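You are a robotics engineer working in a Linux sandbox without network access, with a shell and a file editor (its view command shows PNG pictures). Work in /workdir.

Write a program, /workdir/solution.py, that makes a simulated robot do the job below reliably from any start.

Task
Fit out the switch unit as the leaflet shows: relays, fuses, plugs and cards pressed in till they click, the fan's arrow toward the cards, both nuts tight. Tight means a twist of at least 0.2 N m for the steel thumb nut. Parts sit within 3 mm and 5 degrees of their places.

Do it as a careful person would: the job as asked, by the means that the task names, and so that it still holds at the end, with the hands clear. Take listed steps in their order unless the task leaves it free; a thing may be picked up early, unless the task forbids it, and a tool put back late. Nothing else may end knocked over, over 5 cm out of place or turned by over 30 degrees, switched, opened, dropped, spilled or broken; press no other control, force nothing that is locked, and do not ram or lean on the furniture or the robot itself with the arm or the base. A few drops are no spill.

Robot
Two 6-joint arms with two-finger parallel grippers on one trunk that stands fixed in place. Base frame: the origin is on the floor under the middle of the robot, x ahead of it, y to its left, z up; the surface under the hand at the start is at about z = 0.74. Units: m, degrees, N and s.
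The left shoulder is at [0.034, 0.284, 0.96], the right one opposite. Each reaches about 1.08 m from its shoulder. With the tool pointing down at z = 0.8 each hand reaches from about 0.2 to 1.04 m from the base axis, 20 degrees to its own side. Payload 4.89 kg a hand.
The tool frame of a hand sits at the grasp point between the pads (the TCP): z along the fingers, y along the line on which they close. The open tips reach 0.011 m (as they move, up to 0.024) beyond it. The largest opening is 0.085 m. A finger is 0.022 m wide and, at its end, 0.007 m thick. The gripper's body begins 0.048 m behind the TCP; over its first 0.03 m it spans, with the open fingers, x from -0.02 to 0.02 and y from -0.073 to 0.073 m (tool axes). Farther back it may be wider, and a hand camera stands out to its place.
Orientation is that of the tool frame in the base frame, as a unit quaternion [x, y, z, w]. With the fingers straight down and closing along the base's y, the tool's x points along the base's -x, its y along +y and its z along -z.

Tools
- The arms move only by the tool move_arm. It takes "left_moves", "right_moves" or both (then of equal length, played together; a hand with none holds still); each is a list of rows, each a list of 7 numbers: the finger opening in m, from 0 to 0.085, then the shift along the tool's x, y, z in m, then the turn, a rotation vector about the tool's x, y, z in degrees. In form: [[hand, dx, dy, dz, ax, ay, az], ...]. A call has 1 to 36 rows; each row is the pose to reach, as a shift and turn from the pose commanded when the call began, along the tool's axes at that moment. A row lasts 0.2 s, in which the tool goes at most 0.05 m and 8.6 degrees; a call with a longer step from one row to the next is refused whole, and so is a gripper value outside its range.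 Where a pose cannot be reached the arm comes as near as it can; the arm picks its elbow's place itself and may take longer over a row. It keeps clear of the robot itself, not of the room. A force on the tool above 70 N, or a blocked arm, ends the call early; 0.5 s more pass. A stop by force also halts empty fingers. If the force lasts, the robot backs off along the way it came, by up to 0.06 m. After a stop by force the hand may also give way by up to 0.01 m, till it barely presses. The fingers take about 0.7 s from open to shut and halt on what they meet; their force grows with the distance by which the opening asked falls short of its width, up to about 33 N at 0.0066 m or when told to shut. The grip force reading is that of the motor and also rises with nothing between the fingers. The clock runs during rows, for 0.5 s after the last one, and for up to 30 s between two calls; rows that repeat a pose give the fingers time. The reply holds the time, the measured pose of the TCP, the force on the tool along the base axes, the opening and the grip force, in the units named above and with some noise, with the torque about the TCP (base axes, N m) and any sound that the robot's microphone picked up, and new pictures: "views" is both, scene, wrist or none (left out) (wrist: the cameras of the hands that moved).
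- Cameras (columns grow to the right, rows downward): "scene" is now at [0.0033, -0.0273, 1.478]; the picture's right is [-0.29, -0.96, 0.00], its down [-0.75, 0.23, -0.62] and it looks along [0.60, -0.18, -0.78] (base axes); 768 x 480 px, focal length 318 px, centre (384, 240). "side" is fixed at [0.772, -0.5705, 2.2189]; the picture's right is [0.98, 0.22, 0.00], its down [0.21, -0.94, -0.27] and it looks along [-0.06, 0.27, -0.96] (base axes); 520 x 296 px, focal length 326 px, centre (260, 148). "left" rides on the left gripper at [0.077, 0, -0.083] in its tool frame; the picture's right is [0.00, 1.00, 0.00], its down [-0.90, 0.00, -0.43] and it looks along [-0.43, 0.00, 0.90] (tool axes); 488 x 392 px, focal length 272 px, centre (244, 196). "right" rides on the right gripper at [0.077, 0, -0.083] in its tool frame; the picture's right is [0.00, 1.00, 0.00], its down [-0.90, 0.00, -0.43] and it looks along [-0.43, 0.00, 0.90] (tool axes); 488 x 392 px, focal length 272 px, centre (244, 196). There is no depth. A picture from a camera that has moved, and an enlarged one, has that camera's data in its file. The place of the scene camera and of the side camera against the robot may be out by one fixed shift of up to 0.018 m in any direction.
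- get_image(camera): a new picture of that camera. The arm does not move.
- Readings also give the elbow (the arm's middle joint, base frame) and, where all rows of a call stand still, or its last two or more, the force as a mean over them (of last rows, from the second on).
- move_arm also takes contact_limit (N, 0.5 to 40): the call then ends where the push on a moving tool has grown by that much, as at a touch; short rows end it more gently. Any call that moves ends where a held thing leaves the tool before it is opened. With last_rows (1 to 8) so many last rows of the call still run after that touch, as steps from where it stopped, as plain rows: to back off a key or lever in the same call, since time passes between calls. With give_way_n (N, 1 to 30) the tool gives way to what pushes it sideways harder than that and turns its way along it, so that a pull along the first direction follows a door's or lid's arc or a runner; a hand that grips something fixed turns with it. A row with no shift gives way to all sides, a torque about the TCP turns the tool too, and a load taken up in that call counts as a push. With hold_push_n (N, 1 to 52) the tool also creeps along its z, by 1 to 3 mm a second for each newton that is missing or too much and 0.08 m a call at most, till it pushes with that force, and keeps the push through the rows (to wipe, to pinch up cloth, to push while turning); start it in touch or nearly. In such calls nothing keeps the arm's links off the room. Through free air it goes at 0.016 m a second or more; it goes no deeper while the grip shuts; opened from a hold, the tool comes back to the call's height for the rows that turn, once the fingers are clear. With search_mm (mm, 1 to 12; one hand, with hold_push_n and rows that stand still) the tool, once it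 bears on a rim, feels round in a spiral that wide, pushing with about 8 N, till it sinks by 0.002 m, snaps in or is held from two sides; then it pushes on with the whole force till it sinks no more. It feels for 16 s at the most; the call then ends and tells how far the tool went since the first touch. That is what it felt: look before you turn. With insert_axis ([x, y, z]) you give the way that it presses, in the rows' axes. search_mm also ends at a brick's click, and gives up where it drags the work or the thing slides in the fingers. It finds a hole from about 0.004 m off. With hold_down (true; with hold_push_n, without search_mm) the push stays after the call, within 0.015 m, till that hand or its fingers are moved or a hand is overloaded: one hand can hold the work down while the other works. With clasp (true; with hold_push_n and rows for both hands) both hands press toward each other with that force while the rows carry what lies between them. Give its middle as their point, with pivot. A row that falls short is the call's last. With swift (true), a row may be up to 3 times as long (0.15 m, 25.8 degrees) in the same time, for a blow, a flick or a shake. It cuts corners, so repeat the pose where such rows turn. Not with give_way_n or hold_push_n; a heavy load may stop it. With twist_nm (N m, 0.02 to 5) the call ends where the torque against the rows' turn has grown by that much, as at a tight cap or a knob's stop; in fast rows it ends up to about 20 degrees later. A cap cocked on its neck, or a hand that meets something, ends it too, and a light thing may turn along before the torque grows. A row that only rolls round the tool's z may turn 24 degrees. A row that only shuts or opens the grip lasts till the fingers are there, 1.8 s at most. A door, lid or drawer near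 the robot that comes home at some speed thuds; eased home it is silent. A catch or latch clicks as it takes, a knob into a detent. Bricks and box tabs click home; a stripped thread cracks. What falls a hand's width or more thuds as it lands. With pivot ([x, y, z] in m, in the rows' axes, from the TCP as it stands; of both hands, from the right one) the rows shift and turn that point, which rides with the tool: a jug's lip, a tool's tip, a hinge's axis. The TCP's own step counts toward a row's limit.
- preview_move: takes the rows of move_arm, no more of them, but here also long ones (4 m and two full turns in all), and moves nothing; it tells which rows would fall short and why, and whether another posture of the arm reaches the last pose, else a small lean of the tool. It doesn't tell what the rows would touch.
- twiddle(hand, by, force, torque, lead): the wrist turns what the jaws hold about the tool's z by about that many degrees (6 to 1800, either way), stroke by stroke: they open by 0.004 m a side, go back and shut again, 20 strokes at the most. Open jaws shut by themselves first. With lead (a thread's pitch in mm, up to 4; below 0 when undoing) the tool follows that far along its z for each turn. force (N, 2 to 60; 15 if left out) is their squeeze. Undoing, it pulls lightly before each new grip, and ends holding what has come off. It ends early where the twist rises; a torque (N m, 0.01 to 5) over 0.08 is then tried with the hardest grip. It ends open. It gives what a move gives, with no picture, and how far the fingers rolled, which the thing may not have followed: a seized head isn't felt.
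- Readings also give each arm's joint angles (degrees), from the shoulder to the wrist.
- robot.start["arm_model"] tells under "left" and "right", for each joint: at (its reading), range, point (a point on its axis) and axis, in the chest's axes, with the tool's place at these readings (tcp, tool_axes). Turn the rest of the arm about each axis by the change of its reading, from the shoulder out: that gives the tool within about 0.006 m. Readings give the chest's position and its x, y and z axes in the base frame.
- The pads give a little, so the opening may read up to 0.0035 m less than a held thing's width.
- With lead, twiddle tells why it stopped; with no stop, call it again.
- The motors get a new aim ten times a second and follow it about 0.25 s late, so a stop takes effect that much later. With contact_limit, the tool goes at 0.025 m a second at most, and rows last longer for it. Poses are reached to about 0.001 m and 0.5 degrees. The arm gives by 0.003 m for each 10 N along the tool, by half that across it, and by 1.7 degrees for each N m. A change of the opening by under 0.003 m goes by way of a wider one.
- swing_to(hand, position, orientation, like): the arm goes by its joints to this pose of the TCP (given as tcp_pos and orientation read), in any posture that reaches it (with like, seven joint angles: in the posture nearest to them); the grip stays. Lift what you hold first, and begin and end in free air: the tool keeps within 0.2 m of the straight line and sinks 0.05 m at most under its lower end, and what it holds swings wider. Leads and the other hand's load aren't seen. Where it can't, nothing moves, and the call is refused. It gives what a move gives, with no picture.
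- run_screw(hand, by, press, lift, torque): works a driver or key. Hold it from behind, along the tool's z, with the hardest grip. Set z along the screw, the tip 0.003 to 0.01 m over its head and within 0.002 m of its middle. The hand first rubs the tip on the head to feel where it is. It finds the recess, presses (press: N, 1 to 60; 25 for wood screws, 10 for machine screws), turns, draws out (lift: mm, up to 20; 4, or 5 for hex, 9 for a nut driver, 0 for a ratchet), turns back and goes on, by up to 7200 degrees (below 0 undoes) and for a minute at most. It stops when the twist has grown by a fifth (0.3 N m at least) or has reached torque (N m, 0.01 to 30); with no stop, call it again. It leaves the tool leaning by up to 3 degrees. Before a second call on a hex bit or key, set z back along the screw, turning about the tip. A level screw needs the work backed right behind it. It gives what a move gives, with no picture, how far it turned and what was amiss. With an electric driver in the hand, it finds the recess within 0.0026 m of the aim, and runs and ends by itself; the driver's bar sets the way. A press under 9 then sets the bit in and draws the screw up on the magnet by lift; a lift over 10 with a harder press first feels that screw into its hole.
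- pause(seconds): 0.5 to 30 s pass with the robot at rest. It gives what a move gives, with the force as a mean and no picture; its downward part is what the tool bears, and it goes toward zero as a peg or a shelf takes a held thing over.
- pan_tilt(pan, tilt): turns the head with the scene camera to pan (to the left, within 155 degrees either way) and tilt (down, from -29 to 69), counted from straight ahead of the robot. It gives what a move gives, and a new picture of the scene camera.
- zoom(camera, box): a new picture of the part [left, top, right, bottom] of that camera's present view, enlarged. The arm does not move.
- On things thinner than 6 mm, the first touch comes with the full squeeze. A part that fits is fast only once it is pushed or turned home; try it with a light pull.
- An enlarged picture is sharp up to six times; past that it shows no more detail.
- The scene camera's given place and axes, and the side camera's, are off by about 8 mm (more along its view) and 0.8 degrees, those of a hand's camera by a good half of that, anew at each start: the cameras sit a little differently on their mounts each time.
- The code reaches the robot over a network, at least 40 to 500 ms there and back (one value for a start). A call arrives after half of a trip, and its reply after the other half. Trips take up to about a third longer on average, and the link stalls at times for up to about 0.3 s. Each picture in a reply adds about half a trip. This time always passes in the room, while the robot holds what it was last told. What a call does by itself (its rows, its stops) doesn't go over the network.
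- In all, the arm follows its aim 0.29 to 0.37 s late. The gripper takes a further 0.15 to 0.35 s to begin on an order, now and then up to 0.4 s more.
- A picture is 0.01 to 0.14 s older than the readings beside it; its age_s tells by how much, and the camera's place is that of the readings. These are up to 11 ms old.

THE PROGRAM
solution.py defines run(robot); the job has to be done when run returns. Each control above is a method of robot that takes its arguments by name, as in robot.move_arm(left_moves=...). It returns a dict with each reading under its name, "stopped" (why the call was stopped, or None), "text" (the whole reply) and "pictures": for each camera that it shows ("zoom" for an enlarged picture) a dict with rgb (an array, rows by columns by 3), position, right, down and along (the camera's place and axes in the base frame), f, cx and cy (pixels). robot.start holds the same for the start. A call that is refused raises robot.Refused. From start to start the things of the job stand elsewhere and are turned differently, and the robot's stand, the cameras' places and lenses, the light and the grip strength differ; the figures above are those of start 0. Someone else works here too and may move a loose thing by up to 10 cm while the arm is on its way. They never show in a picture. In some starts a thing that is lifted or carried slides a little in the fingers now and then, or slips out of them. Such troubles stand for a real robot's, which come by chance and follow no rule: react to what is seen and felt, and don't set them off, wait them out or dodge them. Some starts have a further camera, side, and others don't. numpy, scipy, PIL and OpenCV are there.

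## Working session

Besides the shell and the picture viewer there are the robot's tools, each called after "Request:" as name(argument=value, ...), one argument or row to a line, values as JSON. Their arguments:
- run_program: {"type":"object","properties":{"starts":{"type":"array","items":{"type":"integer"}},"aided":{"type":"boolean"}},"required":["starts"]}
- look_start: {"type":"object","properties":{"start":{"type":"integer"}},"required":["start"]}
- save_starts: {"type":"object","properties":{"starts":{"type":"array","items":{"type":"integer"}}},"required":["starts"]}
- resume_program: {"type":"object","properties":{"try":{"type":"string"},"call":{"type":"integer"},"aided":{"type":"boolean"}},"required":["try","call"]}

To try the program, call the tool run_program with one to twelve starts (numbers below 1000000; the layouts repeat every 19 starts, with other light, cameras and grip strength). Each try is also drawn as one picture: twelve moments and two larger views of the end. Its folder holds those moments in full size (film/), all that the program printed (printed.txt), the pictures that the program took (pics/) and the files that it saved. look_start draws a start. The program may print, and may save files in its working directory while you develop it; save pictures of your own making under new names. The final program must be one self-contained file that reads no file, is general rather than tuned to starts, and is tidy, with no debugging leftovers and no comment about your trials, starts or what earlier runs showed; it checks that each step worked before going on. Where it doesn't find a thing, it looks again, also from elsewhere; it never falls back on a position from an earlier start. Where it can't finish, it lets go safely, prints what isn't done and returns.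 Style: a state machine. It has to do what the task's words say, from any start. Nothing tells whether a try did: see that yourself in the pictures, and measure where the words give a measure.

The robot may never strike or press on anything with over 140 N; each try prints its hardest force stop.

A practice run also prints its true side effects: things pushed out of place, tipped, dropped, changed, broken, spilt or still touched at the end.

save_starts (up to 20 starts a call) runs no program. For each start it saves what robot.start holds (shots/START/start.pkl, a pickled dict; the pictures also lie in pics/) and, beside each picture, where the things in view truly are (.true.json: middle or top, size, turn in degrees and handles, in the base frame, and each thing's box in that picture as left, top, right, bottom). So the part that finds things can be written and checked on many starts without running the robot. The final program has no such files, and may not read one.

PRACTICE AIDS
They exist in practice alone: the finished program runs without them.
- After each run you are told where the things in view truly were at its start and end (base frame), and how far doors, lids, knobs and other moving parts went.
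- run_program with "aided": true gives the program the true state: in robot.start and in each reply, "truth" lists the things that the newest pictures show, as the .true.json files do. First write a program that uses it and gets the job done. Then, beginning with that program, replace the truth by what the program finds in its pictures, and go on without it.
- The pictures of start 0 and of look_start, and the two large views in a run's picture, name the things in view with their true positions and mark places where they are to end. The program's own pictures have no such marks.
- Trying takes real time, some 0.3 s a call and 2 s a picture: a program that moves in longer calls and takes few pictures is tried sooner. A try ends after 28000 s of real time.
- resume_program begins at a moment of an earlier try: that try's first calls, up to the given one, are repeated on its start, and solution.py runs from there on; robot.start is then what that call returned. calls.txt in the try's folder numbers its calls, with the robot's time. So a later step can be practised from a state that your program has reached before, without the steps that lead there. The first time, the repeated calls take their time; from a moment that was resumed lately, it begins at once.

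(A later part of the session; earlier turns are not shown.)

Request:
run_program(
  starts=[2,3,4,6],
  aided=true,
)

```text
start 2: the program ran to its end; ended at 935 s after 509 calls; force stops 0; side effects: none; picture: runs/024_start2/film.png
truly, at the start (base frame, m): black fan cassette middle [0.526, -0.329, 0.77], turned -61.0 degrees; grey air filter middle [0.766, -0.494, 0.774], turned -93.0 degrees; blue retaining bar middle [0.653, -0.404, 0.745], turned -72.0 degrees; orange relay middle [0.491, 0.215, 0.763], turned -91.0 degrees; blue relay middle [0.511, 0.137, 0.763], turned -14.0 degrees; orange relay middle [0.728, 0.153, 0.763], turned 19.0 degrees; blue relay middle [0.596, -0.009, 0.763], turned 1.0 degrees; orange blade fuse middle [0.698, 0.21, 0.744], turned 151.0 degrees; red blade fuse middle [0.544, 0.061, 0.744], turned -43.0 degrees; yellow blade fuse middle [0.565, 0.133, 0.744], turned 67.0 degrees; blue blade fuse middle [0.67, 0.369, 0.762], turned -95.0 degrees; long link plug middle [0.806, 0.168, 0.758], turned -155.0 degrees; short link plug middle [0.931, 0.309, 0.758], turned -36.0 degrees; medium link plug middle [0.854, 0.146, 0.758], turned 165.0 degrees; red plug-in card middle [0.769, -0.421, 0.789], turned -93.0 degrees; white plug-in card middle [0.768, -0.458, 0.789], turned -93.0 degrees
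truly, at the end (base frame, m): black fan cassette middle [0.526, -0.329, 0.77], turned -61.0 degrees; grey air filter middle [0.766, -0.494, 0.774], turned -93.0 degrees; blue retaining bar middle [0.653, -0.404, 0.745], turned -72.0 degrees; orange relay middle [0.647, 0.104, 0.798], turned -90.0 degrees; blue relay middle [0.647, -0.01, 0.798], turned -90.0 degrees; orange relay middle [0.647, 0.028, 0.798], turned -90.0 degrees; blue relay middle [0.647, 0.066, 0.798], turned -90.0 degrees; orange blade fuse middle [0.647, -0.047, 0.79], turned 90.0 degrees; red blade fuse middle [0.647, -0.072, 0.79], turned -90.0 degrees; yellow blade fuse middle [0.598, 0.006, 0.754], turned -168.0 degrees; blue blade fuse middle [0.67, 0.369, 0.762], turned -95.0 degrees; long link plug middle [0.806, 0.168, 0.758], turned -155.0 degrees; short link plug middle [0.931, 0.309, 0.758], turned -36.0 degrees; medium link plug middle [0.854, 0.146, 0.758], turned 165.0 degrees; red plug-in card middle [0.769, -0.421, 0.789], turned -93.0 degrees; white plug-in card middle [0.768, -0.458, 0.789], turned -93.0 degrees
relay K1: the orange relay has slipped out
relay K2: the blue relay has slipped out
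relay K2: the blue relay has slipped out
fuse F1: the fingers have missed the orange fuse
fuse F2: the red fuse has slipped out
fuse F3: the yellow fuse has slipped out
fuse F3: no grip reaches the yellow fuse
fuse F3: no grip reaches the yellow fuse
fuse F3: no grip reaches the yellow fuse
fuse F3: no grip reaches the yellow fuse
fuse F3: no grip reaches the yellow fuse
fuse F3: no grip reaches the yellow fuse
fuse F3: no grip reaches the yellow fuse
fuse F3: no grip reaches the yellow fuse
fuse F3: no grip reaches the yellow fuse
fuse F3: no grip reaches the yellow fuse
not done: fuse F3, fuse F4, plug X1, plug X2, plug X3, card in slot 1, card in slot 2, card in slot 3, card in slot 4, filter, fan, bar, left nut, right nut

start 3: the program ran to its end; ended at 1368 s after 922 calls; force stops 0; side effects: none; picture: runs/024_start3/film.png
truly, at the start (base frame, m): black fan cassette middle [0.452, -0.379, 0.77], turned 111.0 degrees; grey air filter middle [0.7, -0.553, 0.774], turned -94.0 degrees; blue retaining bar middle [0.597, -0.436, 0.745], turned -77.0 degrees; orange relay middle [0.827, 0.058, 0.763], turned 153.0 degrees; blue relay middle [0.783, 0.267, 0.763], turned -28.0 degrees; orange relay middle [0.779, 0.026, 0.763], turned 157.0 degrees; blue relay middle [0.486, 0.109, 0.763], turned 32.0 degrees; orange blade fuse middle [0.43, -0.011, 0.744], turned 50.0 degrees; red blade fuse middle [0.539, 0.003, 0.744], turned -178.0 degrees; yellow blade fuse middle [0.538, -0.057, 0.744], turned 111.0 degrees; blue blade fuse middle [0.554, 0.313, 0.744], turned -152.0 degrees; long link plug middle [0.495, 0.173, 0.758], turned -132.0 degrees; short link plug middle [0.517, 0.266, 0.758], turned -67.0 degrees; medium link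 plug middle [0.903, 0.086, 0.758], turned -81.0 degrees; red plug-in card middle [0.705, -0.48, 0.789], turned -94.0 degrees; white plug-in card middle [0.702, -0.517, 0.789], turned -94.0 degrees
truly, at the end (base frame, m): black fan cassette middle [0.452, -0.379, 0.77], turned 111.0 degrees; grey air filter middle [0.781, -0.322, 0.755], turned -178.0 degrees; blue retaining bar middle [0.596, -0.436, 0.745], turned -77.0 degrees; orange relay middle [0.597, 0.004, 0.799], turned -90.0 degrees; blue relay middle [0.597, -0.034, 0.799], turned -90.0 degrees; orange relay middle [0.597, -0.072, 0.799], turned -90.0 degrees; blue relay middle [0.597, -0.11, 0.799], turned -90.0 degrees; orange blade fuse middle [0.597, -0.147, 0.79], turned 90.0 degrees; red blade fuse middle [0.597, -0.172, 0.79], turned 90.0 degrees; yellow blade fuse middle [0.597, -0.197, 0.79], turned 90.0 degrees; blue blade fuse middle [0.597, -0.222, 0.79], turned 90.0 degrees; long link plug middle [0.597, -0.254, 0.792], turned -90.0 degrees; short link plug middle [0.597, -0.283, 0.793], turned -90.0 degrees; medium link plug middle [0.597, -0.312, 0.792], turned -90.0 degrees; red plug-in card middle [0.698, -0.027, 0.818], turned -90.0 degrees; white plug-in card middle [0.698, -0.061, 0.819], turned -90.0 degrees
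relay K1: the orange relay has slipped out
relay K1: the orange relay has slipped out
relay K1: the orange relay doesn't sit in its place
relay K2: the blue relay has slipped out
relay K2: the blue relay has slipped out
relay K2: the blue relay doesn't sit in its place
fuse F2: the red fuse has slipped out
card in slot 3: the yellow card has slipped out
filter: the filter has slipped out
filter: no grip reaches the filter
filter: no grip reaches the filter
filter: the fingers have missed the filter
filter: no grip reaches the filter
filter: no grip reaches the filter
filter: no grip reaches the filter
filter: no grip reaches the filter
filter: no grip reaches the filter
filter: no grip reaches the filter
filter: no grip reaches the filter
not done: filter, fan, bar, left nut, right nut

start 4: the program ran to its end; ended at 2041 s after 1380 calls; force stops 0; side effects: none; picture: runs/024_start4/film.png
truly, at the start (base frame, m): black fan cassette middle [0.728, -0.496, 0.77], turned -135.0 degrees; grey air filter middle [0.832, -0.385, 0.774], turned -90.0 degrees; blue retaining bar middle [0.692, -0.336, 0.745], turned -89.0 degrees; orange relay middle [0.867, 0.207, 0.763], turned -5.0 degrees; blue relay middle [0.637, 0.094, 0.763], turned 60.0 degrees; orange relay middle [0.941, 0.163, 0.763], turned -139.0 degrees; blue relay middle [0.588, 0.416, 0.763], turned 179.0 degrees; orange blade fuse middle [0.553, 0.038, 0.744], turned 24.0 degrees; red blade fuse middle [0.643, 0.409, 0.744], turned 152.0 degrees; yellow blade fuse middle [0.796, 0.202, 0.744], turned -88.0 degrees; blue blade fuse middle [0.636, 0.264, 0.744], turned 2.0 degrees; long link plug middle [0.896, 0.341, 0.758], turned -32.0 degrees; short link plug middle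 [0.572, 0.16, 0.758], turned -119.0 degrees; medium link plug middle [0.893, 0.409, 0.758], turned 30.0 degrees; red plug-in card middle [0.832, -0.312, 0.789], turned -90.0 degrees; white plug-in card middle [0.832, -0.349, 0.789], turned -90.0 degrees
truly, at the end (base frame, m): black fan cassette middle [0.728, -0.496, 0.77], turned -135.0 degrees; grey air filter middle [0.844, -0.341, 0.77], turned -48.0 degrees; blue retaining bar middle [0.692, -0.336, 0.745], turned -89.0 degrees; orange relay middle [0.697, 0.154, 0.798], turned -90.0 degrees; blue relay middle [0.697, 0.116, 0.799], turned -90.0 degrees; orange relay middle [0.697, 0.079, 0.799], turned -90.0 degrees; blue relay middle [0.697, 0.04, 0.799], turned -90.0 degrees; orange blade fuse middle [0.697, 0.003, 0.79], turned 90.0 degrees; red blade fuse middle [0.697, -0.022, 0.79], turned -90.0 degrees; yellow blade fuse middle [0.697, -0.047, 0.79], turned -90.0 degrees; blue blade fuse middle [0.697, -0.072, 0.79], turned -90.0 degrees; long link plug middle [0.697, -0.104, 0.792], turned -90.0 degrees; short link plug middle [0.697, -0.133, 0.792], turned 90.0 degrees; medium link plug middle [0.697, -0.162, 0.792], turned -90.0 degrees; red plug-in card middle [0.798, 0.123, 0.818], turned -90.0 degrees; white plug-in card middle [0.798, 0.089, 0.819], turned -90.0 degrees
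relay K2: the blue relay has slipped out
relay K2: the blue relay has slipped out
relay K3: the orange relay has slipped out
plug X3: the medium plug has slipped out
plug X3: the medium plug doesn't sit in its place
card in slot 1: the red card has slipped out
filter: the filter has slipped out
filter: the filter is nowhere to be seen
filter: the filter is nowhere to be seen
filter: the fingers have missed the filter
filter: no grip reaches the filter
not done: filter, fan, bar, left nut, right nut

start 6: the program ran to its end; ended at 2155 s after 1256 calls; force stops 0; side effects: none; picture: runs/024_start6/film.png
truly, at the start (base frame, m): black fan cassette middle [0.471, -0.273, 0.77], turned 78.0 degrees; grey air filter middle [0.716, -0.354, 0.774], turned -88.0 degrees; blue retaining bar middle [0.589, -0.297, 0.745], turned -93.0 degrees; orange relay middle [0.522, 0.415, 0.763], turned -20.0 degrees; blue relay middle [0.613, 0.508, 0.763], turned 65.0 degrees; orange relay middle [0.47, 0.144, 0.763], turned -132.0 degrees; blue relay middle [0.412, 0.25, 0.763], turned 131.0 degrees; orange blade fuse middle [0.892, 0.404, 0.744], turned 91.0 degrees; red blade fuse middle [0.644, 0.249, 0.749], turned -24.0 degrees; yellow blade fuse middle [0.54, 0.105, 0.744], turned -9.0 degrees; blue blade fuse middle [0.538, 0.175, 0.744], turned -144.0 degrees; long link plug middle [0.894, 0.29, 0.758], turned 140.0 degrees; short link plug middle [0.864, 0.35, 0.758], turned 138.0 degrees; medium link plug middle [0.845, 0.253, 0.758], turned 177.0 degrees; red plug-in card middle [0.713, -0.281, 0.789], turned -88.0 degrees; white plug-in card middle [0.715, -0.318, 0.789], turned -88.0 degrees
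truly, at the end (base frame, m): black fan cassette middle [0.471, -0.273, 0.77], turned 78.0 degrees; grey air filter middle [0.716, -0.354, 0.774], turned -88.0 degrees; blue retaining bar middle [0.589, -0.297, 0.745], turned -93.0 degrees; orange relay middle [0.597, 0.128, 0.799], turned -90.0 degrees; blue relay middle [0.597, 0.166, 0.799], turned -90.0 degrees; orange relay middle [0.597, 0.204, 0.798], turned -90.0 degrees; blue relay middle [0.597, 0.09, 0.799], turned -90.0 degrees; orange blade fuse middle [0.597, 0.053, 0.791], turned 90.0 degrees; red blade fuse middle [0.597, 0.028, 0.79], turned 90.0 degrees; yellow blade fuse middle [0.597, 0.003, 0.79], turned -90.0 degrees; blue blade fuse middle [0.597, -0.022, 0.79], turned 90.0 degrees; long link plug middle [0.597, -0.054, 0.793], turned 90.0 degrees; short link plug middle [0.597, -0.083, 0.793], turned 90.0 degrees; medium link plug middle [0.597, -0.112, 0.792], turned 90.0 degrees; red plug-in card middle [0.741, -0.177, 0.782], turned 74.0 degrees; white plug-in card middle [0.715, -0.318, 0.789], turned -88.0 degrees
relay K2: the blue relay has slipped out
fuse F2: the red fuse has slipped out
fuse F2: the red fuse doesn't sit in its place
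fuse F2: the fingers have missed the red fuse
fuse F3: the yellow fuse has slipped out
fuse F3: the yellow fuse won't go in
fuse F3: the yellow fuse won't go in
fuse F3: the yellow fuse won't go in
fuse F3: the yellow fuse won't go in
card in slot 1: the red card has slipped out
card in slot 1: the red card is nowhere to be seen
card in slot 1: the red card is nowhere to be seen
card in slot 1: the red card is nowhere to be seen
not done: card in slot 1, card in slot 2, card in slot 3, card in slot 4, filter, fan, bar, left nut, right nut
```

```bash
cd /workdir && export OMP_NUM_THREADS=1 OPENBLAS_NUM_THREADS=1; for s in 2 3 4 6; do echo "== $s"; grep -n "DROPPED" runs/024_start$s/log.txt | tail -1; grep -v "shown" runs/024_start$s/log.txt | awk '/DROPPED/{buf=""} {buf=buf"\n"$0} END{print buf}' | head -24 | cut -c1-200; done; cat tmp/w5.py
```

```text
== 2
198:[388] DROPPED yellow fuse [ -22.1 -119.1 113.9]

[388] DROPPED yellow fuse [ -22.1 -119.1 113.9]
[389] SETBACK the yellow fuse has slipped out
[389] RECOVER fuse F3 yellow fuse t=772.7 cpu=89 mem=319
[391] SEARCH fuse F3 yellow fuse t=775.8 cpu=89 mem=319
[403] INSPECT fuse F3 yellow fuse t=791.4 cpu=91 mem=319
[407]   seen yellow fuse p0.59 q0.50 off 0 at [ -66.5 -108.8  14.4] E[-0.1 -0.5 -0.0] tilt 90/88 yaw -169/-168
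[407]   plan yellow fuse None
[407] SETBACK no grip reaches the yellow fuse
[407] RECOVER fuse F3 yellow fuse t=796.2 cpu=93 mem=319
[414] INSPECT fuse F3 yellow fuse t=806.3 cpu=94 mem=319
[418]   seen yellow fuse p0.57 q0.49 off 0 at [ -66.1 -108.8  14.4] E[ 0.0 -0.9 -0.0] tilt 90/88 yaw -169/-168
[418]   plan yellow fuse None
[418] SETBACK no grip reaches the yellow fuse
[418] RECOVER fuse F3 yellow fuse t=811.4 cpu=95 mem=319
[427] INSPECT fuse F3 yellow fuse t=823.4 cpu=96 mem=319
[431]   seen yellow fuse p0.39 q0.54 off 0 at [ -66.7 -109.1  14.4] E[-0.3 -0.3 -0.0] tilt 90/88 yaw -169/-168
[431]   plan yellow fuse None
[431] SETBACK no grip reaches the yellow fuse
[431] RECOVER fuse F3 yellow fuse t=828.7 cpu=98 mem=319
[438] INSPECT fuse F3 yellow fuse t=837.9 cpu=98 mem=319
[442]   seen yellow fuse p0.49 q0.53 off 0 at [ -66.4 -108.6  14.4] E[ 0.2 -0.6 -0.0] tilt 90/88 yaw -169/-168
[442]   plan yellow fuse None
[442] SETBACK no grip reaches the yellow fuse
== 3
360:[701] DROPPED filter [179.7 42.8 143.6]

[701] DROPPED filter [179.7 42.8 143.6]
[702] SETBACK the filter has slipped out
[702] RECOVER filter filter t=1144.4 cpu=123 mem=312
[704] SEARCH filter filter t=1147.0 cpu=123 mem=312
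[718] INSPECT filter filter t=1158.1 cpu=125 mem=312
[722]   seen filter p0.71 q0.46 off 14 at [210.0 132.7 14.2] E[ 14.7 -4.1 -11.1] tilt 83/143 yaw -61/148
[722]   plan filter None
[722] SETBACK no grip reaches the filter
[722] RECOVER filter filter t=1164.3 cpu=126 mem=312
[731] INSPECT filter filter t=1171.9 cpu=127 mem=312
[735]   seen filter p0.77 q0.49 off 0 at [216.4 128.2  4.0] E?
[735]   plan filter None
[735] SETBACK no grip reaches the filter
[735] RECOVER filter filter t=1175.5 cpu=128 mem=312
[744] INSPECT filter filter t=1183.2 cpu=128 mem=312
[748]   seen filter p0.36 q0.46 off 55 at [209.0 122.4 31.6] E[ 4.5 -3.1 6.2] tilt 145/143 yaw 148/148
[748]   plan filter 13.8 right lean 25 w 60+21 skew 15 REGRIP
[750]   hover q0.45 p-0.00 d[ 0.1 -0.0 0.0]
[754]   ! move_arm stopped in row 2 (right hand): the held thing left the tool; the commanded pose is now the measured one
[754]   gripped w 0.0 F[-0.1, -0.2, -0.1] held-plan [0.2 0.0 0.5]
[754] SETBACK the fingers have missed the filter
[754] RECOVER filter filter t=1200.0 cpu=129 mem=312
[761] INSPECT filter filter t=1205.5 cpu=130 mem=312
== 4
353:[745] DROPPED filter [295.8 66.6 143.3]

[745] DROPPED filter [295.8 66.6 143.3]
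[746] SETBACK the filter has slipped out
[746] RECOVER filter filter t=1252.1 cpu=124 mem=343
[748] SEARCH filter filter t=1254.9 cpu=124 mem=343
[756] INSPECT filter filter t=1260.8 cpu=126 mem=343
[760]   seen card rack p0.87 q0.62 off 0 at [310.2 77.0 13.0] E?
[764]   seen filter p0.12 q0.22 off 34 at [293.5 69.1 54.7] E?
[764] SEARCH filter filter t=1269.4 cpu=127 mem=343
[788]     found slot [236.2 77.0  4.0] filter p0.50 q0.28
[788]     found slot [273.2 77.0  4.0] filter p0.50 q0.21
[788]     found slot [310.2 77.0  4.0] filter p0.50 q0.30
[788]     found slot [347.2 77.0  4.0] filter p0.50 q0.35
[788]     found slot [384.2 77.0  4.0] filter p0.50 q0.19
[788] INSPECT filter filter t=1295.2 cpu=129 mem=343
[792]     found black [310.2 77.0 13.0] card rack p0.95 q0.66
[792]   seen card rack p0.95 q0.66 off 0 at [310.2 77.1 13.0] E?
[792]     found slot [384.2 77.1  4.0] filter p0.50 q0.23
[792]     found slot [347.2 77.1  4.0] filter p0.50 q0.23
[792]     found slot [310.2 77.1  4.0] filter p0.50 q0.20
[792]     found slot [273.2 77.1  4.0] filter p0.50 q0.34
[792]     found slot [236.2 77.1  4.0] filter p0.50 q0.32
[796]     found grey [271.7 68.6 34.2] filter p0.03 q0.20
[796]   seen filter p0.03 q0.20 off 22 at [271.6 69.7 33.2] E?
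== 6
371:[692] DROPPED red card [208.5 45.3 221.0]

[692] DROPPED red card [208.5 45.3 221.0]
[693] SETBACK the red card has slipped out
[693] RECOVER card in slot 1 red card t=1320.5 cpu=119 mem=322
[695] SEARCH card in slot 1 red card t=1323.6 cpu=119 mem=322
[715]   seen card rack p0.98 q0.57 off 0 at [328.8 58.6 13.0] E?
[715] SEARCH card in slot 1 red card t=1348.8 cpu=123 mem=322
[745]   seen kit tray p0.81 q0.30 off 0 at [333.0 103.3  8.1] E?
[745] SEARCH card in slot 1 red card t=1391.2 cpu=126 mem=322
[796] INSPECT card in slot 1 red card t=1465.4 cpu=132 mem=322
[800]   seen red card p0.23 q0.18 off 39 at [208.3 69.0 19.8] E[ -5.5 -11.3 -10.5] tilt 116/146 yaw 54/74
[800] SEARCH card in slot 1 red card t=1477.7 cpu=132 mem=322
[876]     found red [204.6 53.5 22.9] red card p0.45 q0.19
[876]     found slot [328.8 58.6  4.0] None
[880]     found red [204.6 49.1 24.3] red card p0.19 q0.14
[880]     found slot [328.8 58.6  4.0] None
[884]     found black [328.8 58.6 13.0] kit tray p0.86 q0.27
[884]   seen kit tray p0.86 q0.27 off 0 at [320.6 102.4  8.1] E?
[884]     found slot [328.8 58.6  4.0] None
[884] SEARCH card in slot 1 red card t=1609.0 cpu=145 mem=380
[884] SETBACK the red card is nowhere to be seen
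[884] RECOVER card in slot 1 red card t=1609.0 cpu=145 mem=380
[885] SEARCH card in slot 1 red card t=1611.8 cpu=145 mem=380
[895]     found red [141.3 40.6 84.0] red card p0.48 q0.23
exec(open('/workdir/tmp/recs.py').read())
def inhand(R,n):
    st=[e[2] for e in R.logs if e[1]=='measure' and e[2]['n']==n][0]
    v=R.view(n); W=R.world(0,st); k=W.pieces[st['piece']].kind
    im=draw(v,k.shape,v.tool@st['held'],W.things()); cv2.putText(im,str(n),(4,16),0,0.6,(0,0,255),2); return im
if __name__=='__main__':
  ims=[]
  for a in sys.argv[1:]:
    run,ns=a.split(':'); R=Run(run)
    for n in map(int,ns.split(',')):
        try: ims.append(inhand(R,n))
        except IndexError: ims.append(R.show(n))
  sheet(ims,3)
```

```bash
cd /workdir && cat src/h_finder.py
```

```text
# ---------------------------------------------------------------- finding the parts

LOOKALIKES = {"green": ("board",), "black": ("dull", "grey", "white", "board"),
              "grey": ("dull", "black", "white", "board", "green"), "white": ("dull", "grey")}
SEARCH_ORDER = ([CARDS[3]], [CARDS[2]], [CARDS[0]], [RACK, KIT_TRAY, FAN], PLUGS, [BAR, RELAYS[1], FUSES[3]],
                [RELAYS[0], FUSES[0]], [FUSES[1]], [FUSES[2]], [CARDS[1]], [FILTER], [NUT])
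HEIGHTS = np.array([0.008, 0.022, 0.038, 0.06, 0.084])
CELL = 0.004
FLAT, FREE = np.array([1, 1, 0, 0, 0, 1]), np.ones(6)
RANDOM = np.random.default_rng(0)
ANY_WAY_UP = pose(rotation=Rotation.random(1200, RANDOM).as_matrix())

# A kind at a pose: the area (mm²) in the pictures that speaks for it, that area's share of all that
# speaks, and the share of its edges that were found.
Match = collections.namedtuple("Match", "kind pose area purity quality", defaults=[None, None, 0.0, 0.0, 0.0])


class Sight:
    """A view beside what the known things should show in it."""

    def __init__(self, view, world, without=None):
        self.view = view
        depths, self.colours = view.render(world.things(without))
        self.depths = cv2.erode(depths, np.ones((2, 2)))
        self.colours[~world.on_bench(view.on_level(view.coarse, world.level)) & (self.colours == "none")] = "print"
        self._evidence = {}

    def evidence(self, colour):
        """Per pixel, from -1 to 1: against the colour, or for it where nothing known accounts for it.

        Steel has no colour to go by; what speaks for it is a cluster of edges that run every way.
        """
        if colour not in self._evidence:
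            if colour == "steel":
                known = self.spread(~np.isin(self.colours, ("none", "board")), 5)
                blurred = cv2.GaussianBlur(np.dstack([self.field, length(self.field)]), (0, 0), self.view.f / 60)
                votes = 2 * ramp(blurred[..., 2] - length(blurred[..., :2]), 0.08, 0.16) * (1 - self.view.mask("vivid")) - 1
            else:
                known = self.spread(np.isin(self.colours, (colour, "print", "hand", *LOOKALIKES.get(colour, ()))), 3)
                like = np.maximum(self.view.mask(colour), self.view.mask("board") if colour == "green" else 0)
                against = (1 - like) * (1 - 0.7 * self.view.mask("vivid") * (1 - known))
                votes = like - against * (1 - self.view.mask("dark") if colour == "grey" else 1)
            self._evidence[colour] = np.minimum(votes, 1 - known).astype(np.float32)
        return self._evidence[colour]

    def spread(self, cells, size):
        """A mask of cells, grown to squares of this size, as one of pixels."""
        return cv2.resize(cv2.dilate(cells.astype(np.float32), np.ones((size, size))), tuple(self.view.size.tolist()))

    def shows(self, local):
        """Which points, in rows and in the camera's frame, are in the picture and not hidden."""
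        pixels = self.view.pixels(local)
        return self.view.inside(pixels) & (local[..., 2] < sample(self.depths, (pixels - 1) / STRIDE) + 2 * MM)

    def read(self, local, colour):
        """The evidence at rows of points in the camera's frame; none for hidden ones."""
        return sample(self.evidence(colour), self.view.pixels(local)) * self.shows(local)

    def field(self):
        return self.view.edge_field(max(1.0, self.view.f / 300))

    def outlines(self):
        """Per pixel: 1 where the known things have an edge."""
        steps = cv2.morphologyEx(self.depths, cv2.MORPH_GRADIENT, np.ones((2, 2))) > 0.01
        return self.spread(steps, 3)

    def weigh_lines(self, shape, poses):
        """A nut is weighed by how well its rims and, in an enlarged view, its grain run along unexplained edges."""
        points, tangents, shows, grain = shape.lines
        relative = (inverse(self.view.pose) @ poses).astype(np.float32)
        shows = shows[((inverse(relative)[:, :3, 3] - shape.middle) @ SIDES.T).argmax(1)]
        some = shows.any(0) & (~grain | self.view.enlarged)
        local = apply(relative, points[some])
        along = self.view.alignment(self.field, local, tangents[some] @ relative[:, :3, :3].swapaxes(1, 2))
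        along *= 1 - sample(self.outlines, self.view.pixels(local))
        votes = np.where(grain[some], 1.5 * along, along.clip(0) - 0.2)
        areas = 12.0 * shows[:, some] * self.shows(local) * (local[..., 2] < 0.42)
        return np.array([(votes * areas).sum(1) / 0.4, areas @ ~grain[some]])

    def weigh(self, kind, poses):
        """Per pose: the area (mm²) that the evidence is for less that which it is against, and both added."""
        if kind is NUT:
            return self.weigh_lines(kind.shape, poses)
        points, normals, colours, shows = kind.shape.skin
        relative = inverse(self.view.pose) @ poses
        eyes = unit_vector(inverse(relative)[:, :3, 3] - kind.shape.middle)
        areas = (eyes @ normals.T).clip(0) * shows[(eyes @ SIDES.T).argmax(1)]
        local = apply(relative.astype(np.float32), points.astype(np.float32))
        votes = []
        for colour in np.unique(colours):
            vote = self.read(local[:, colours == colour], colour) * areas[:, colours == colour]
            votes.append(vote if colour in (kind.colour, "black") else vote + 1.5 * vote.clip(0))
        votes = np.hstack(votes)
        return np.array([votes.sum(1), np.abs(votes).sum(1)])


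def best_views(views, point, radius, things, count=4):
    """The views that show most of what is within the radius of the point."""
    points = point + radius * SIDES[SIDES[:, 2] > 0.25][::3]
    shares = [(view.inside(view.project(points), 4) & view.unhidden(points, things)).mean() for view in views]
    costs = [length(view.pose[:3, 3] - point) / view.f / (share + 0.01) for view, share in zip(views, shares)]
    return [views[i] for i in np.argsort(costs) if shares[i] > 0.3][:count]


def spots(world, sights, kinds):
    """Middles of the patches in the kinds' colour that nothing known accounts for, the clearest first."""
    tallest = max(apply(kind.rests, kind.shape.points)[..., 2].max() for kind in kinds)
    grids = np.array([plan_grid(world.bench @ shift(z=height), BENCH_X, BENCH_Y, CELL)
                      for height in HEIGHTS[HEIGHTS < tallest + 0.028]], np.float32)
    net, total = np.zeros((2, *grids.shape[:3]))
    for sight in sights:
        votes = sight.read(apply(inverse(sight.view.pose).astype(np.float32), np.vstack(grids)), kinds[0].colour)
        net, total = net + votes.reshape(net.shape), total + np.abs(votes).reshape(net.shape)
    strength = np.where(net > 0.3 * (total + 0.5), net, 0)
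    solid = cv2.morphologyEx(strength.any(0).astype(np.uint8), cv2.MORPH_CLOSE, np.ones((3, 3)))
    solid = cv2.morphologyEx(solid, cv2.MORPH_OPEN, np.ones((2, 2)), anchor=(0, 0))
    _, labels, stats, _ = cv2.connectedComponentsWithStats(solid)
    found = []
    for label in np.flatnonzero(stats[1:, cv2.CC_STAT_AREA] >= 8) + 1:
        weights = strength[:, labels == label].ravel() + 1e-9
        if stats[label, cv2.CC_STAT_AREA] * CELL ** 2 < 12 * max(kind.shape.radius for kind in kinds) ** 2:
            middle = np.average(grids[:, labels == label].reshape(-1, 3), 0, weights)
            found.append((np.sort(weights)[-60:].sum(), middle))
    return [middle for _, middle in sorted(found, key=lambda pair: -pair[0])]


def climb(kind, sights, poses, spread, freedom, floor):
    """The few best, unlike matches near the poses; `freedom` scales the shifts and turns that are tried."""
    shape = kind.shape

    def weigh(candidates):
        return sum(sight.weigh(kind, candidates) for sight in sights)

    def leaders(candidates, areas, count):
        chosen = []
        for i in np.argsort(-areas)[:20 * count]:
            distance, angle = gap_between(candidates[chosen], (candidates[i] @ kind.twins)[:, None])
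            if len(chosen) < count and not np.any((angle < 25) & (distance < shape.radius)):
                chosen.append(i)
        return candidates[chosen]

    areas = weigh(poses)[0]
    for count, scale in zip((24, 16, 10, 6, 4, 3, 3, 3), spread * 0.72 ** np.arange(8)):
        poses = leaders(poses, areas, count)
        size = len(poses), int(sum(freedom) * max(4, 30 / len(poses))), 2, 3
        steps = RANDOM.normal(size=size) * (RANDOM.random(size) < 0.5) * scale * (np.arange(size[1]) > 0)[:, None, None]
        steps = (steps @ poses[:, None, :3, :3].swapaxes(-1, -2)).reshape(*size[:2], 6) * freedom
        turns = Rotation.from_rotvec(steps[..., 3:].reshape(-1, 3) * 1.2 / shape.radius).as_matrix()
        middles = apply(poses, shape.middle)[:, None]
        trials = pose(middles + steps[..., :3], turns.reshape(steps.shape[:2] + (3, 3))) @ pose(-middles) @ poses[:, None]
        trials[..., 2, 3] += (floor - apply(trials, shape.points)[..., 2].min(-1)).clip(0)
        areas = weigh(trials.reshape(-1, 4, 4))[0].reshape(steps.shape[:2])
        poses, areas = trials[np.arange(len(poses)), areas.argmax(1)], areas.max(1)
    net, total = weigh(poses)
    if kind is not NUT:
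        swollen = poses @ pose(shape.middle, np.eye(3) * 1.5) @ pose(-shape.middle)
        net -= (weigh(swollen)[0] * 1.5 ** 2 - net).clip(0)
    return [Match(kind, T, area, area / (whole + 300)) for T, area, whole in zip(poses, net, total)]


def lying_matches(kind, sights, point, level):
    """Matches of a kind that rests on the bench and is seen at the point."""
    eye = sights[0].view.pose[:3, 3]
    poses = (turn(Z, np.arange(0, 360, 15.0))[:, None] @ kind.rests).reshape(-1, 4, 4)
    middles = apply(poses, kind.heart) + Z * level
    seen = eye + (point - eye) * ((middles[:, 2] - eye[2]) / (point[2] - eye[2]))[:, None]
    poses = np.concatenate([pose((at - middles) * (1, 1, 0) + Z * level) @ poses for at in (seen, point)])
    return climb(kind, sights, poses, kind.shape.radius / 5, FLAT, level - MM)


def leaning_matches(kind, sights, point, level):
    """Matches of a kind that is at the point, propped up in any way."""
    turns = ANY_WAY_UP[kind.off_rest(ANY_WAY_UP) < 50]
    matches = climb(kind, sights, pose(point) @ turns @ pose(-kind.heart), kind.shape.radius / 5, FREE, level)
    return [match for match in matches if kind.off_rest(match.pose) < 55]


def nut_places(world, middle, x_range, y_range, step, without=None):
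    """A grid of points round a middle, each at the height at which the bench or the things on it would bear a nut."""
    grid = plan_grid(pose(middle * (1, 1, 0) + Z * world.level, world.unit[:3, :3]), x_range, y_range, step)
    eye = middle + 50 * Z
    depths = first_hits(eye, grid.reshape(-1, 3) - eye, world.things(without))[0].clip(0, 1).reshape(grid.shape[:2])
    grid[..., 2] += cv2.dilate((1 - depths) * (eye[2] - world.level), np.ones((2 * int(5 * MM / step) + 1,) * 2))
    return grid[world.on_bench(grid)]


def nut_spots(world, views):
    """The places where a standing nut would fit the edges best, the clearest first."""
    points = nut_places(world, world.unit[:3, 3], BENCH_X, BENCH_Y, 2.5 * MM)
    net, total = np.zeros((2, len(points)))
    for view in views:
        sight = Sight(view, world)
        near = np.flatnonzero(view.inside(view.project(points)) & (length(points - view.pose[:3, 3]) < 0.42))
        for some in np.array_split(near, len(near) // 5000 + 1) if len(near) else ():
            net[some], total[some] = sight.weigh(NUT, pose(points[some])) + (net[some], total[some])
    purity, found = net / (total + 300), []
    while purity.max() > 0.2 and len(found) < 4:
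        found.append(points[purity.argmax()] + NUT.heart)
        purity[length((points - found[-1])[:, :2]) < 0.015] = 0
    return found


def nut_matches(world, sights, point, without):
    """Matches of a nut near the point in each of its rests, and tipped from them where it has something to lean on.

    What a match would gain just as well a little to one side, as along a straight edge, doesn't count.
    """
    places = pose(nut_places(world, point, (-0.012, 0.013), (-0.012, 0.013), 1.5 * MM, without))[:, None]
    obstacles, aside = Obstacles(world.things(without)), pose(turn(Z, np.arange(0, 360, 4.0))[:, :3, 0] * 0.018)
    for rest in NUT.rests if len(places) else ():
        poses = (places @ turn(Z, np.arange(0, 360, 15.0) if abs(rest[2, 2]) < 0.99 else 0) @ rest).reshape(-1, 4, 4)
        matches = climb(NUT, sights, poses, 1.5 * MM, FLAT, world.level - MM)
        if len(sights) > 1 and obstacles.nearest(point) < 0.018:
            tipped = climb(NUT, sights, np.array([match.pose for match in matches]), 5 * MM, FREE, world.level)
            matches += [match._replace(area=match.area / 1.25) for match in tipped]
        best = max(matches, key=lambda match: match.area)
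        share = 1 - max(sum(sight.weigh(NUT, aside @ best.pose)[0] for sight in sights).max(), 0) / max(best.area, 1)
        if obstacles.nearest(apply(best.pose, NUT.shape.middle)) > 5 * MM:
            yield best._replace(area=best.area * max(share, 0), purity=best.purity * max(share, 0))


def is_flat(kind, T, level):
    """Does the part rest on the bench in one of its usual ways?"""
    return kind.off_rest(T) < 1 and np.abs(kind.rests[:, 2, 3] + level - T[2, 3]).min() < 0.5 * MM


def sharpen(match, views, world, without=None):
    """The match with its pose refined on the edges."""
    reach = max(3 * MM, match.kind.shape.radius / 12)
    slack = (reach / MM,) * 2 + ((0.01, 0.01, 0.01, 6) if is_flat(match.kind, match.pose, world.level) else (3, 6, 6, 6))
    T, quality = fit_pose(match.kind.shape, views, match.pose, slack, (reach, reach / 2, 1.2 * MM), world.things(without))
    return match._replace(pose=T, quality=quality)


def sharpest(matches, sights, world, without=None):
    """Of the matches that explain about as much as the best, the one whose edges fit, with its marks in place."""
    matches, views = sorted(matches, key=lambda match: -match.area), [sight.view for sight in sights]
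    rivals = [sharpen(match, views, world, without) for match in matches[:4] if match.area > max(0.8 * matches[0].area, 0)]
    best = max(rivals, key=lambda match: match.area * (match.quality + 0.3), default=Match())
    if best.kind is None:
        return best
    guises = best.pose @ best.kind.guises
    truest = sum(sight.weigh(best.kind, guises)[0] for sight in sights).argmax()
    return sharpen(best._replace(pose=guises[truest]), views, world, without) if truest else best


def part_matches(world, kinds, sights, point, without):
    """Matches of the kinds at the point; leaning ones too, if none lies well or there is something to lean on."""
    matches = sorted((match for kind in kinds for match in lying_matches(kind, sights, point, world.level)),
                     key=lambda match: -match.area)
    obstacles, flat = Obstacles(world.things(without)), matches[0]
    ways = unit_vector(np.array([sight.view.pose[:3, 3] - point for sight in sights]))
    if angle_of((ways @ ways.T).min()) > 15:
        for kind in list(dict.fromkeys(match.kind for match in matches if match.kind.faces))[:2]:
            if obstacles.nearest(point) < kind.shape.radius + 0.005 or flat.purity < 0.6:
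                for match in leaning_matches(kind, sights, point, world.level):
                    propped = obstacles.clearance(kind.shape, match.pose[None], 0.01)[0] < 3 * MM
                    matches.append(match._replace(area=match.area / (1.1 if propped else 1.6)))
    return matches


def identify(world, colour, point, views, without=None):
    """The kind and pose that best explain a patch of colour."""
    kinds = list(dict.fromkeys(p.kind for p in world.pieces if p.kind.colour == colour and p.place is None))
    views = best_views(views, point, 0.7 * min(kind.shape.radius for kind in kinds), world.things(without))
    enlarged = [view for view in views if view.enlarged]
    sights = [Sight(view, world, without) for view in (enlarged if len(enlarged) > 1 else views)]
    if not sights:
        return Match()
    matches = list(nut_matches(world, sights, point, without)) if NUT in kinds else part_matches(world, kinds, sights, point, without)
    best = sharpest(matches, sights, world, without)
    log(colour, point, best, matches, len(views))
    return best


def merit(match):
    """Above zero for a match that can be believed, about 0.5 for a clear one."""
    return match.purity * match.quality if match.purity > 0.35 and match.quality > 0.28 else 0.0


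def locate_rack(world, views):
    """Find the rack under the cards that stand in it."""
    racked = [piece.pose for piece in world.parts if piece.kind in CARDS and piece.loose and piece.pose[2, 2] > 0.99]
    seen = best_views(views, racked[0][:3, 3] + Z * 0.03, 0.09, world.things()) if racked else []
    if not seen:
        return
    starts = np.array([shift(*T[:2, 3], world.level) @ turn(Z, heading(T)) @ shift(-x * MM)
                       for T in racked for x in RACK_SLOT_X])
    misses = length(apply(starts, np.outer(RACK_SLOT_X, X * MM))[:, :, None] - [T[:3, 3] for T in racked]).min(1).max(1)
    sights = [Sight(view, world) for view in seen]
    fits = [fit_pose(RACK.shape, seen, T, (1, 1, 0.01, 0.01, 0.01, 2), (4 * MM, 2 * MM), world.things())
            for T in starts[misses < misses.min() + 0.006]]
    world.rack.pose = max(fits, key=lambda result: result[1] + 0.5 * purity_at(RACK, result[0], sights))[0]


def standing_filter(slot, views, world, without=None):
    """In the rack the filter can't be told by its colour: find it along a slot by its edges."""
    fits = [fit_pose(FILTER.shape, views, slot @ shift(y=y * MM), (2, 3, 0.2, 0.01, 1, 2), (3 * MM, 1.5 * MM, 1.2 * MM),
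                     world.things(without), slot) for y in (-8, -4, 0, 4, 8)]
    T, quality = max(fits, key=lambda result: result[1])
    return Match(FILTER, T, 1.0, 0.5, quality)


def read_rack(world, views, pieces):
    """Look in the rack's free slots for the cards and the filter, if they are missing or seem to lie about the rack."""
    slots = np.array([world.rack.pose @ shift(x * MM, 0, RACK_FLOOR * MM) for x in RACK_SLOT_X])
    doubtful = [piece for piece in pieces if piece.kind in (*CARDS, FILTER) and (piece.missing or (
        length(piece.middle - world.rack.middle) < 0.16 and length(slots[:, :3, 3] - piece.pose[:3, 3]).min() > 0.012))]
    earlier = [Match(piece.kind, piece.pose, 1.0, piece.merit * 0.6, 1.0) for piece in doubtful]
    for piece in doubtful:
        piece.pose = None
    for piece, best in zip(doubtful, earlier):
        others = [other.pose[:3, 3] for other in world.parts if other.pose is not None] + [np.zeros(3)]
        for slot in slots:
            seen = best_views(views, apply(slot, Z * 0.07), 0.03, world.things())
            if seen and length(others - slot[:3, 3]).min() > 0.015:
                sights = [Sight(view, world) for view in seen]
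                match = standing_filter(slot, seen, world) if piece.kind is FILTER else sharpest(
                    climb(piece.kind, sights, slot @ RACK.twins, 2 * MM, FLAT, world.level), sights, world)
                log('slot', slot[:3, 3], match, [], len(seen))
                best = match if merit(match) > best.purity * best.quality else best
        piece.pose, piece.merit = best.pose, best.purity * best.quality


def discover(world, views):
    """Account for the patches of colour in the views with missing pieces; a clearer match ousts a doubtful one.

    Returns the patches that are left over, each as (the pieces that it might be, its middle).
    """
    leads, sought, rack_read = [], [piece for piece in world.parts if piece.missing], False
    for kinds in SEARCH_ORDER:
        if RACK in kinds and world.rack.missing:
            locate_rack(world, views)
        if kinds[0] not in CARDS and not world.rack.missing and not rack_read:
            read_rack(world, views, sought)
            rack_read = True
        wanted, tried = [piece for piece in world.pieces if piece.missing and piece.kind in kinds], [np.zeros(3)]
        unexplained, rings = [], nut_spots(world, views) if wanted and NUT in kinds else []
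        while any(piece.missing or piece.merit < 0.2 for piece in wanted) and len(tried) < 10:
            found = rings + spots(world, [Sight(view, world) for view in views], [piece.kind for piece in wanted])
            fresh = [point for point in found if length(tried + world.decoys[kinds[0].colour] - point).min() > 0.012]
            if not fresh:
                break
            tried.append(fresh[0])
            match = identify(world, kinds[0].colour, fresh[0], views)
            if not merit(match) and all(length(point - fresh[0]) > 0.05 for point in unexplained):
                unexplained.append(fresh[0])
            for piece in sorted((p for p in wanted if p.kind is match.kind), key=lambda p: p.loose * p.merit)[:1]:
                if merit(match) > piece.loose * piece.merit:
                    piece.pose, piece.merit = match.pose, merit(match)
        leads += [(wanted, point) for point in unexplained[:2]]
    return leads


def purity_at(kind, T, sights):
    """From -1 to 1: how clearly the colours in the sights speak against the part at this pose, or for it."""
    net, total = sum((sight.weigh(kind, T[None])[:, 0] for sight in sights), np.zeros(2))
    return net / (total + 30)


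def shown(world, piece, views):
    """False if the views speak against the piece being where it is thought to be."""
    seen = best_views(views, piece.heart, 0.5 * piece.kind.shape.radius, world.things(piece))
    purity = purity_at(piece.kind, piece.pose, [Sight(view, world, piece) for view in seen])
    log("  shown", piece.kind.name, len(seen), round(purity, 2))
    return purity > -0.1


def forget_absent(world, views):
    """Count as missing the loose pieces that the views don't show where they were."""
    for piece in [piece for piece in world.pieces if piece.loose]:
        racked = piece.kind is FILTER and piece.pose[2, 2] > 0.99
        if world.rack.missing if racked else not shown(world, piece, views):
            piece.lose(piece.heart)


# ---------------------------------------------------------------- finding a part between the pads

def slides_near(count, spread):
    """Random slides in the plane of the pads, spread by so many mm across, degrees, and mm along."""
    steps = RANDOM.normal(size=(count, 3)) * (RANDOM.random((count, 3)) < 0.7) * spread
    return pose(steps * (MM, 0, MM)) @ turn(Y, steps[:, 1])


def likely_slides(kind, sight, edges, pads, expected, down):
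    """The few unlike slides that best bring a held part's edges and colours onto those in the view."""
    view, rest = sight.view, inverse(pads) @ expected
    slides = pose(np.outer(np.arange(0, 34, 1.5), down * MM))[:, None] @ [np.eye(4), *slides_near(89, (3, 8, 3))]
    points, tangents = (rows[edges.index].astype(np.float32) for rows in kind.shape.edges)
    weights = 0.3 + np.abs(edges.normals[:, 1])
    area = sight.weigh(kind, expected[None])[1, 0] + 30
    for blur, count, spread in ((1.2, 16, 1.5), (0.6, 6, 0.6), (0.4, 4, 0)):
        slides = slides.reshape(-1, 4, 4)
        relative = (inverse(view.pose) @ pads @ slides @ rest).astype(np.float32)
        along = view.alignment(view.edge_field(blur * MM * view.f / 0.13), apply(relative, points),
                               tangents @ relative[:, :3, :3].swapaxes(1, 2))
        scores = (along @ weights / weights.sum() + 0.25 * sight.weigh(kind, pads @ slides @ rest)[0] / area
                  - 0.002 * gap_between(slides, np.eye(4))[1])
        chosen = []
        for i in np.argsort(-scores)[:400]:
            distance, angle = gap_between(slides[chosen], slides[i])
            if len(chosen) < count and not np.any((distance < 2 * MM) & (angle < 4)):
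                chosen.append(i)
        slides = slides[chosen, None] @ [np.eye(4), *slides_near(40, np.multiply((1, 2, 1), spread))]
    return slides[:, 0]


def held_pose(kind, view, world, grasped, latest, width, trust):
    """A held part's pose in the tool frame, and the share of its edges that were found.

    It can only have slid or turned in the plane of the pads, and most likely slides down. `trust`
    (0 to 1) is how firmly it is taken to be where it was grasped, or else where it was seen latest.
    """
    shape, things, sight = kind.shape, world.things(), Sight(view, world)
    pads, beliefs = view.tool @ shift(z=tip_reach(width) - 0.008), view.tool @ np.array([grasped, latest])
    down = unit_vector(-pads[2, :3] * (1, 0, 1))
    edges = Edges(view, shape, beliefs[1], MM, things)
    if len(edges.index) < 5:
        return latest, 0.0
    fits = [fit_pose(shape, [view], T, (0.7, 0.3, 0.4, 0.3, 1.2, 0.3), (2.5 * MM, 1.2 * MM), things, view.tool) for T in beliefs]
    fits += [fit_pose(shape, [view], pads @ slide @ inverse(pads) @ beliefs[1], (1, 0.3, 1, 0.3, 2, 0.3), (1.5 * MM, MM),
                      things, view.tool) for slide in likely_slides(kind, sight, edges, pads, beliefs[1], down)]
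    area = sight.weigh(kind, beliefs[1:])[1, 0] + 30

    def score(result):
        T = result[0]
        slides = inverse(pads) @ T @ inverse(beliefs) @ pads
        doubt = 0.04 + 30 * length(np.cross(slides[:, :3, 3], down)).min() + 0.012 * gap_between(T, beliefs[0])[1]
        return (Edges(view, shape, T, MM, things).support() / (0.1 + np.abs(edges.normals[:, 1])).sum()
                + 0.1 * sight.weigh(kind, T[None])[0, 0] / area - trust * doubt * (result is not fits[0]))

    T, quality = max(fits, key=score)
    log("held", fits[0], T, quality, fits, score)
    return inverse(view.tool) @ T, quality
```

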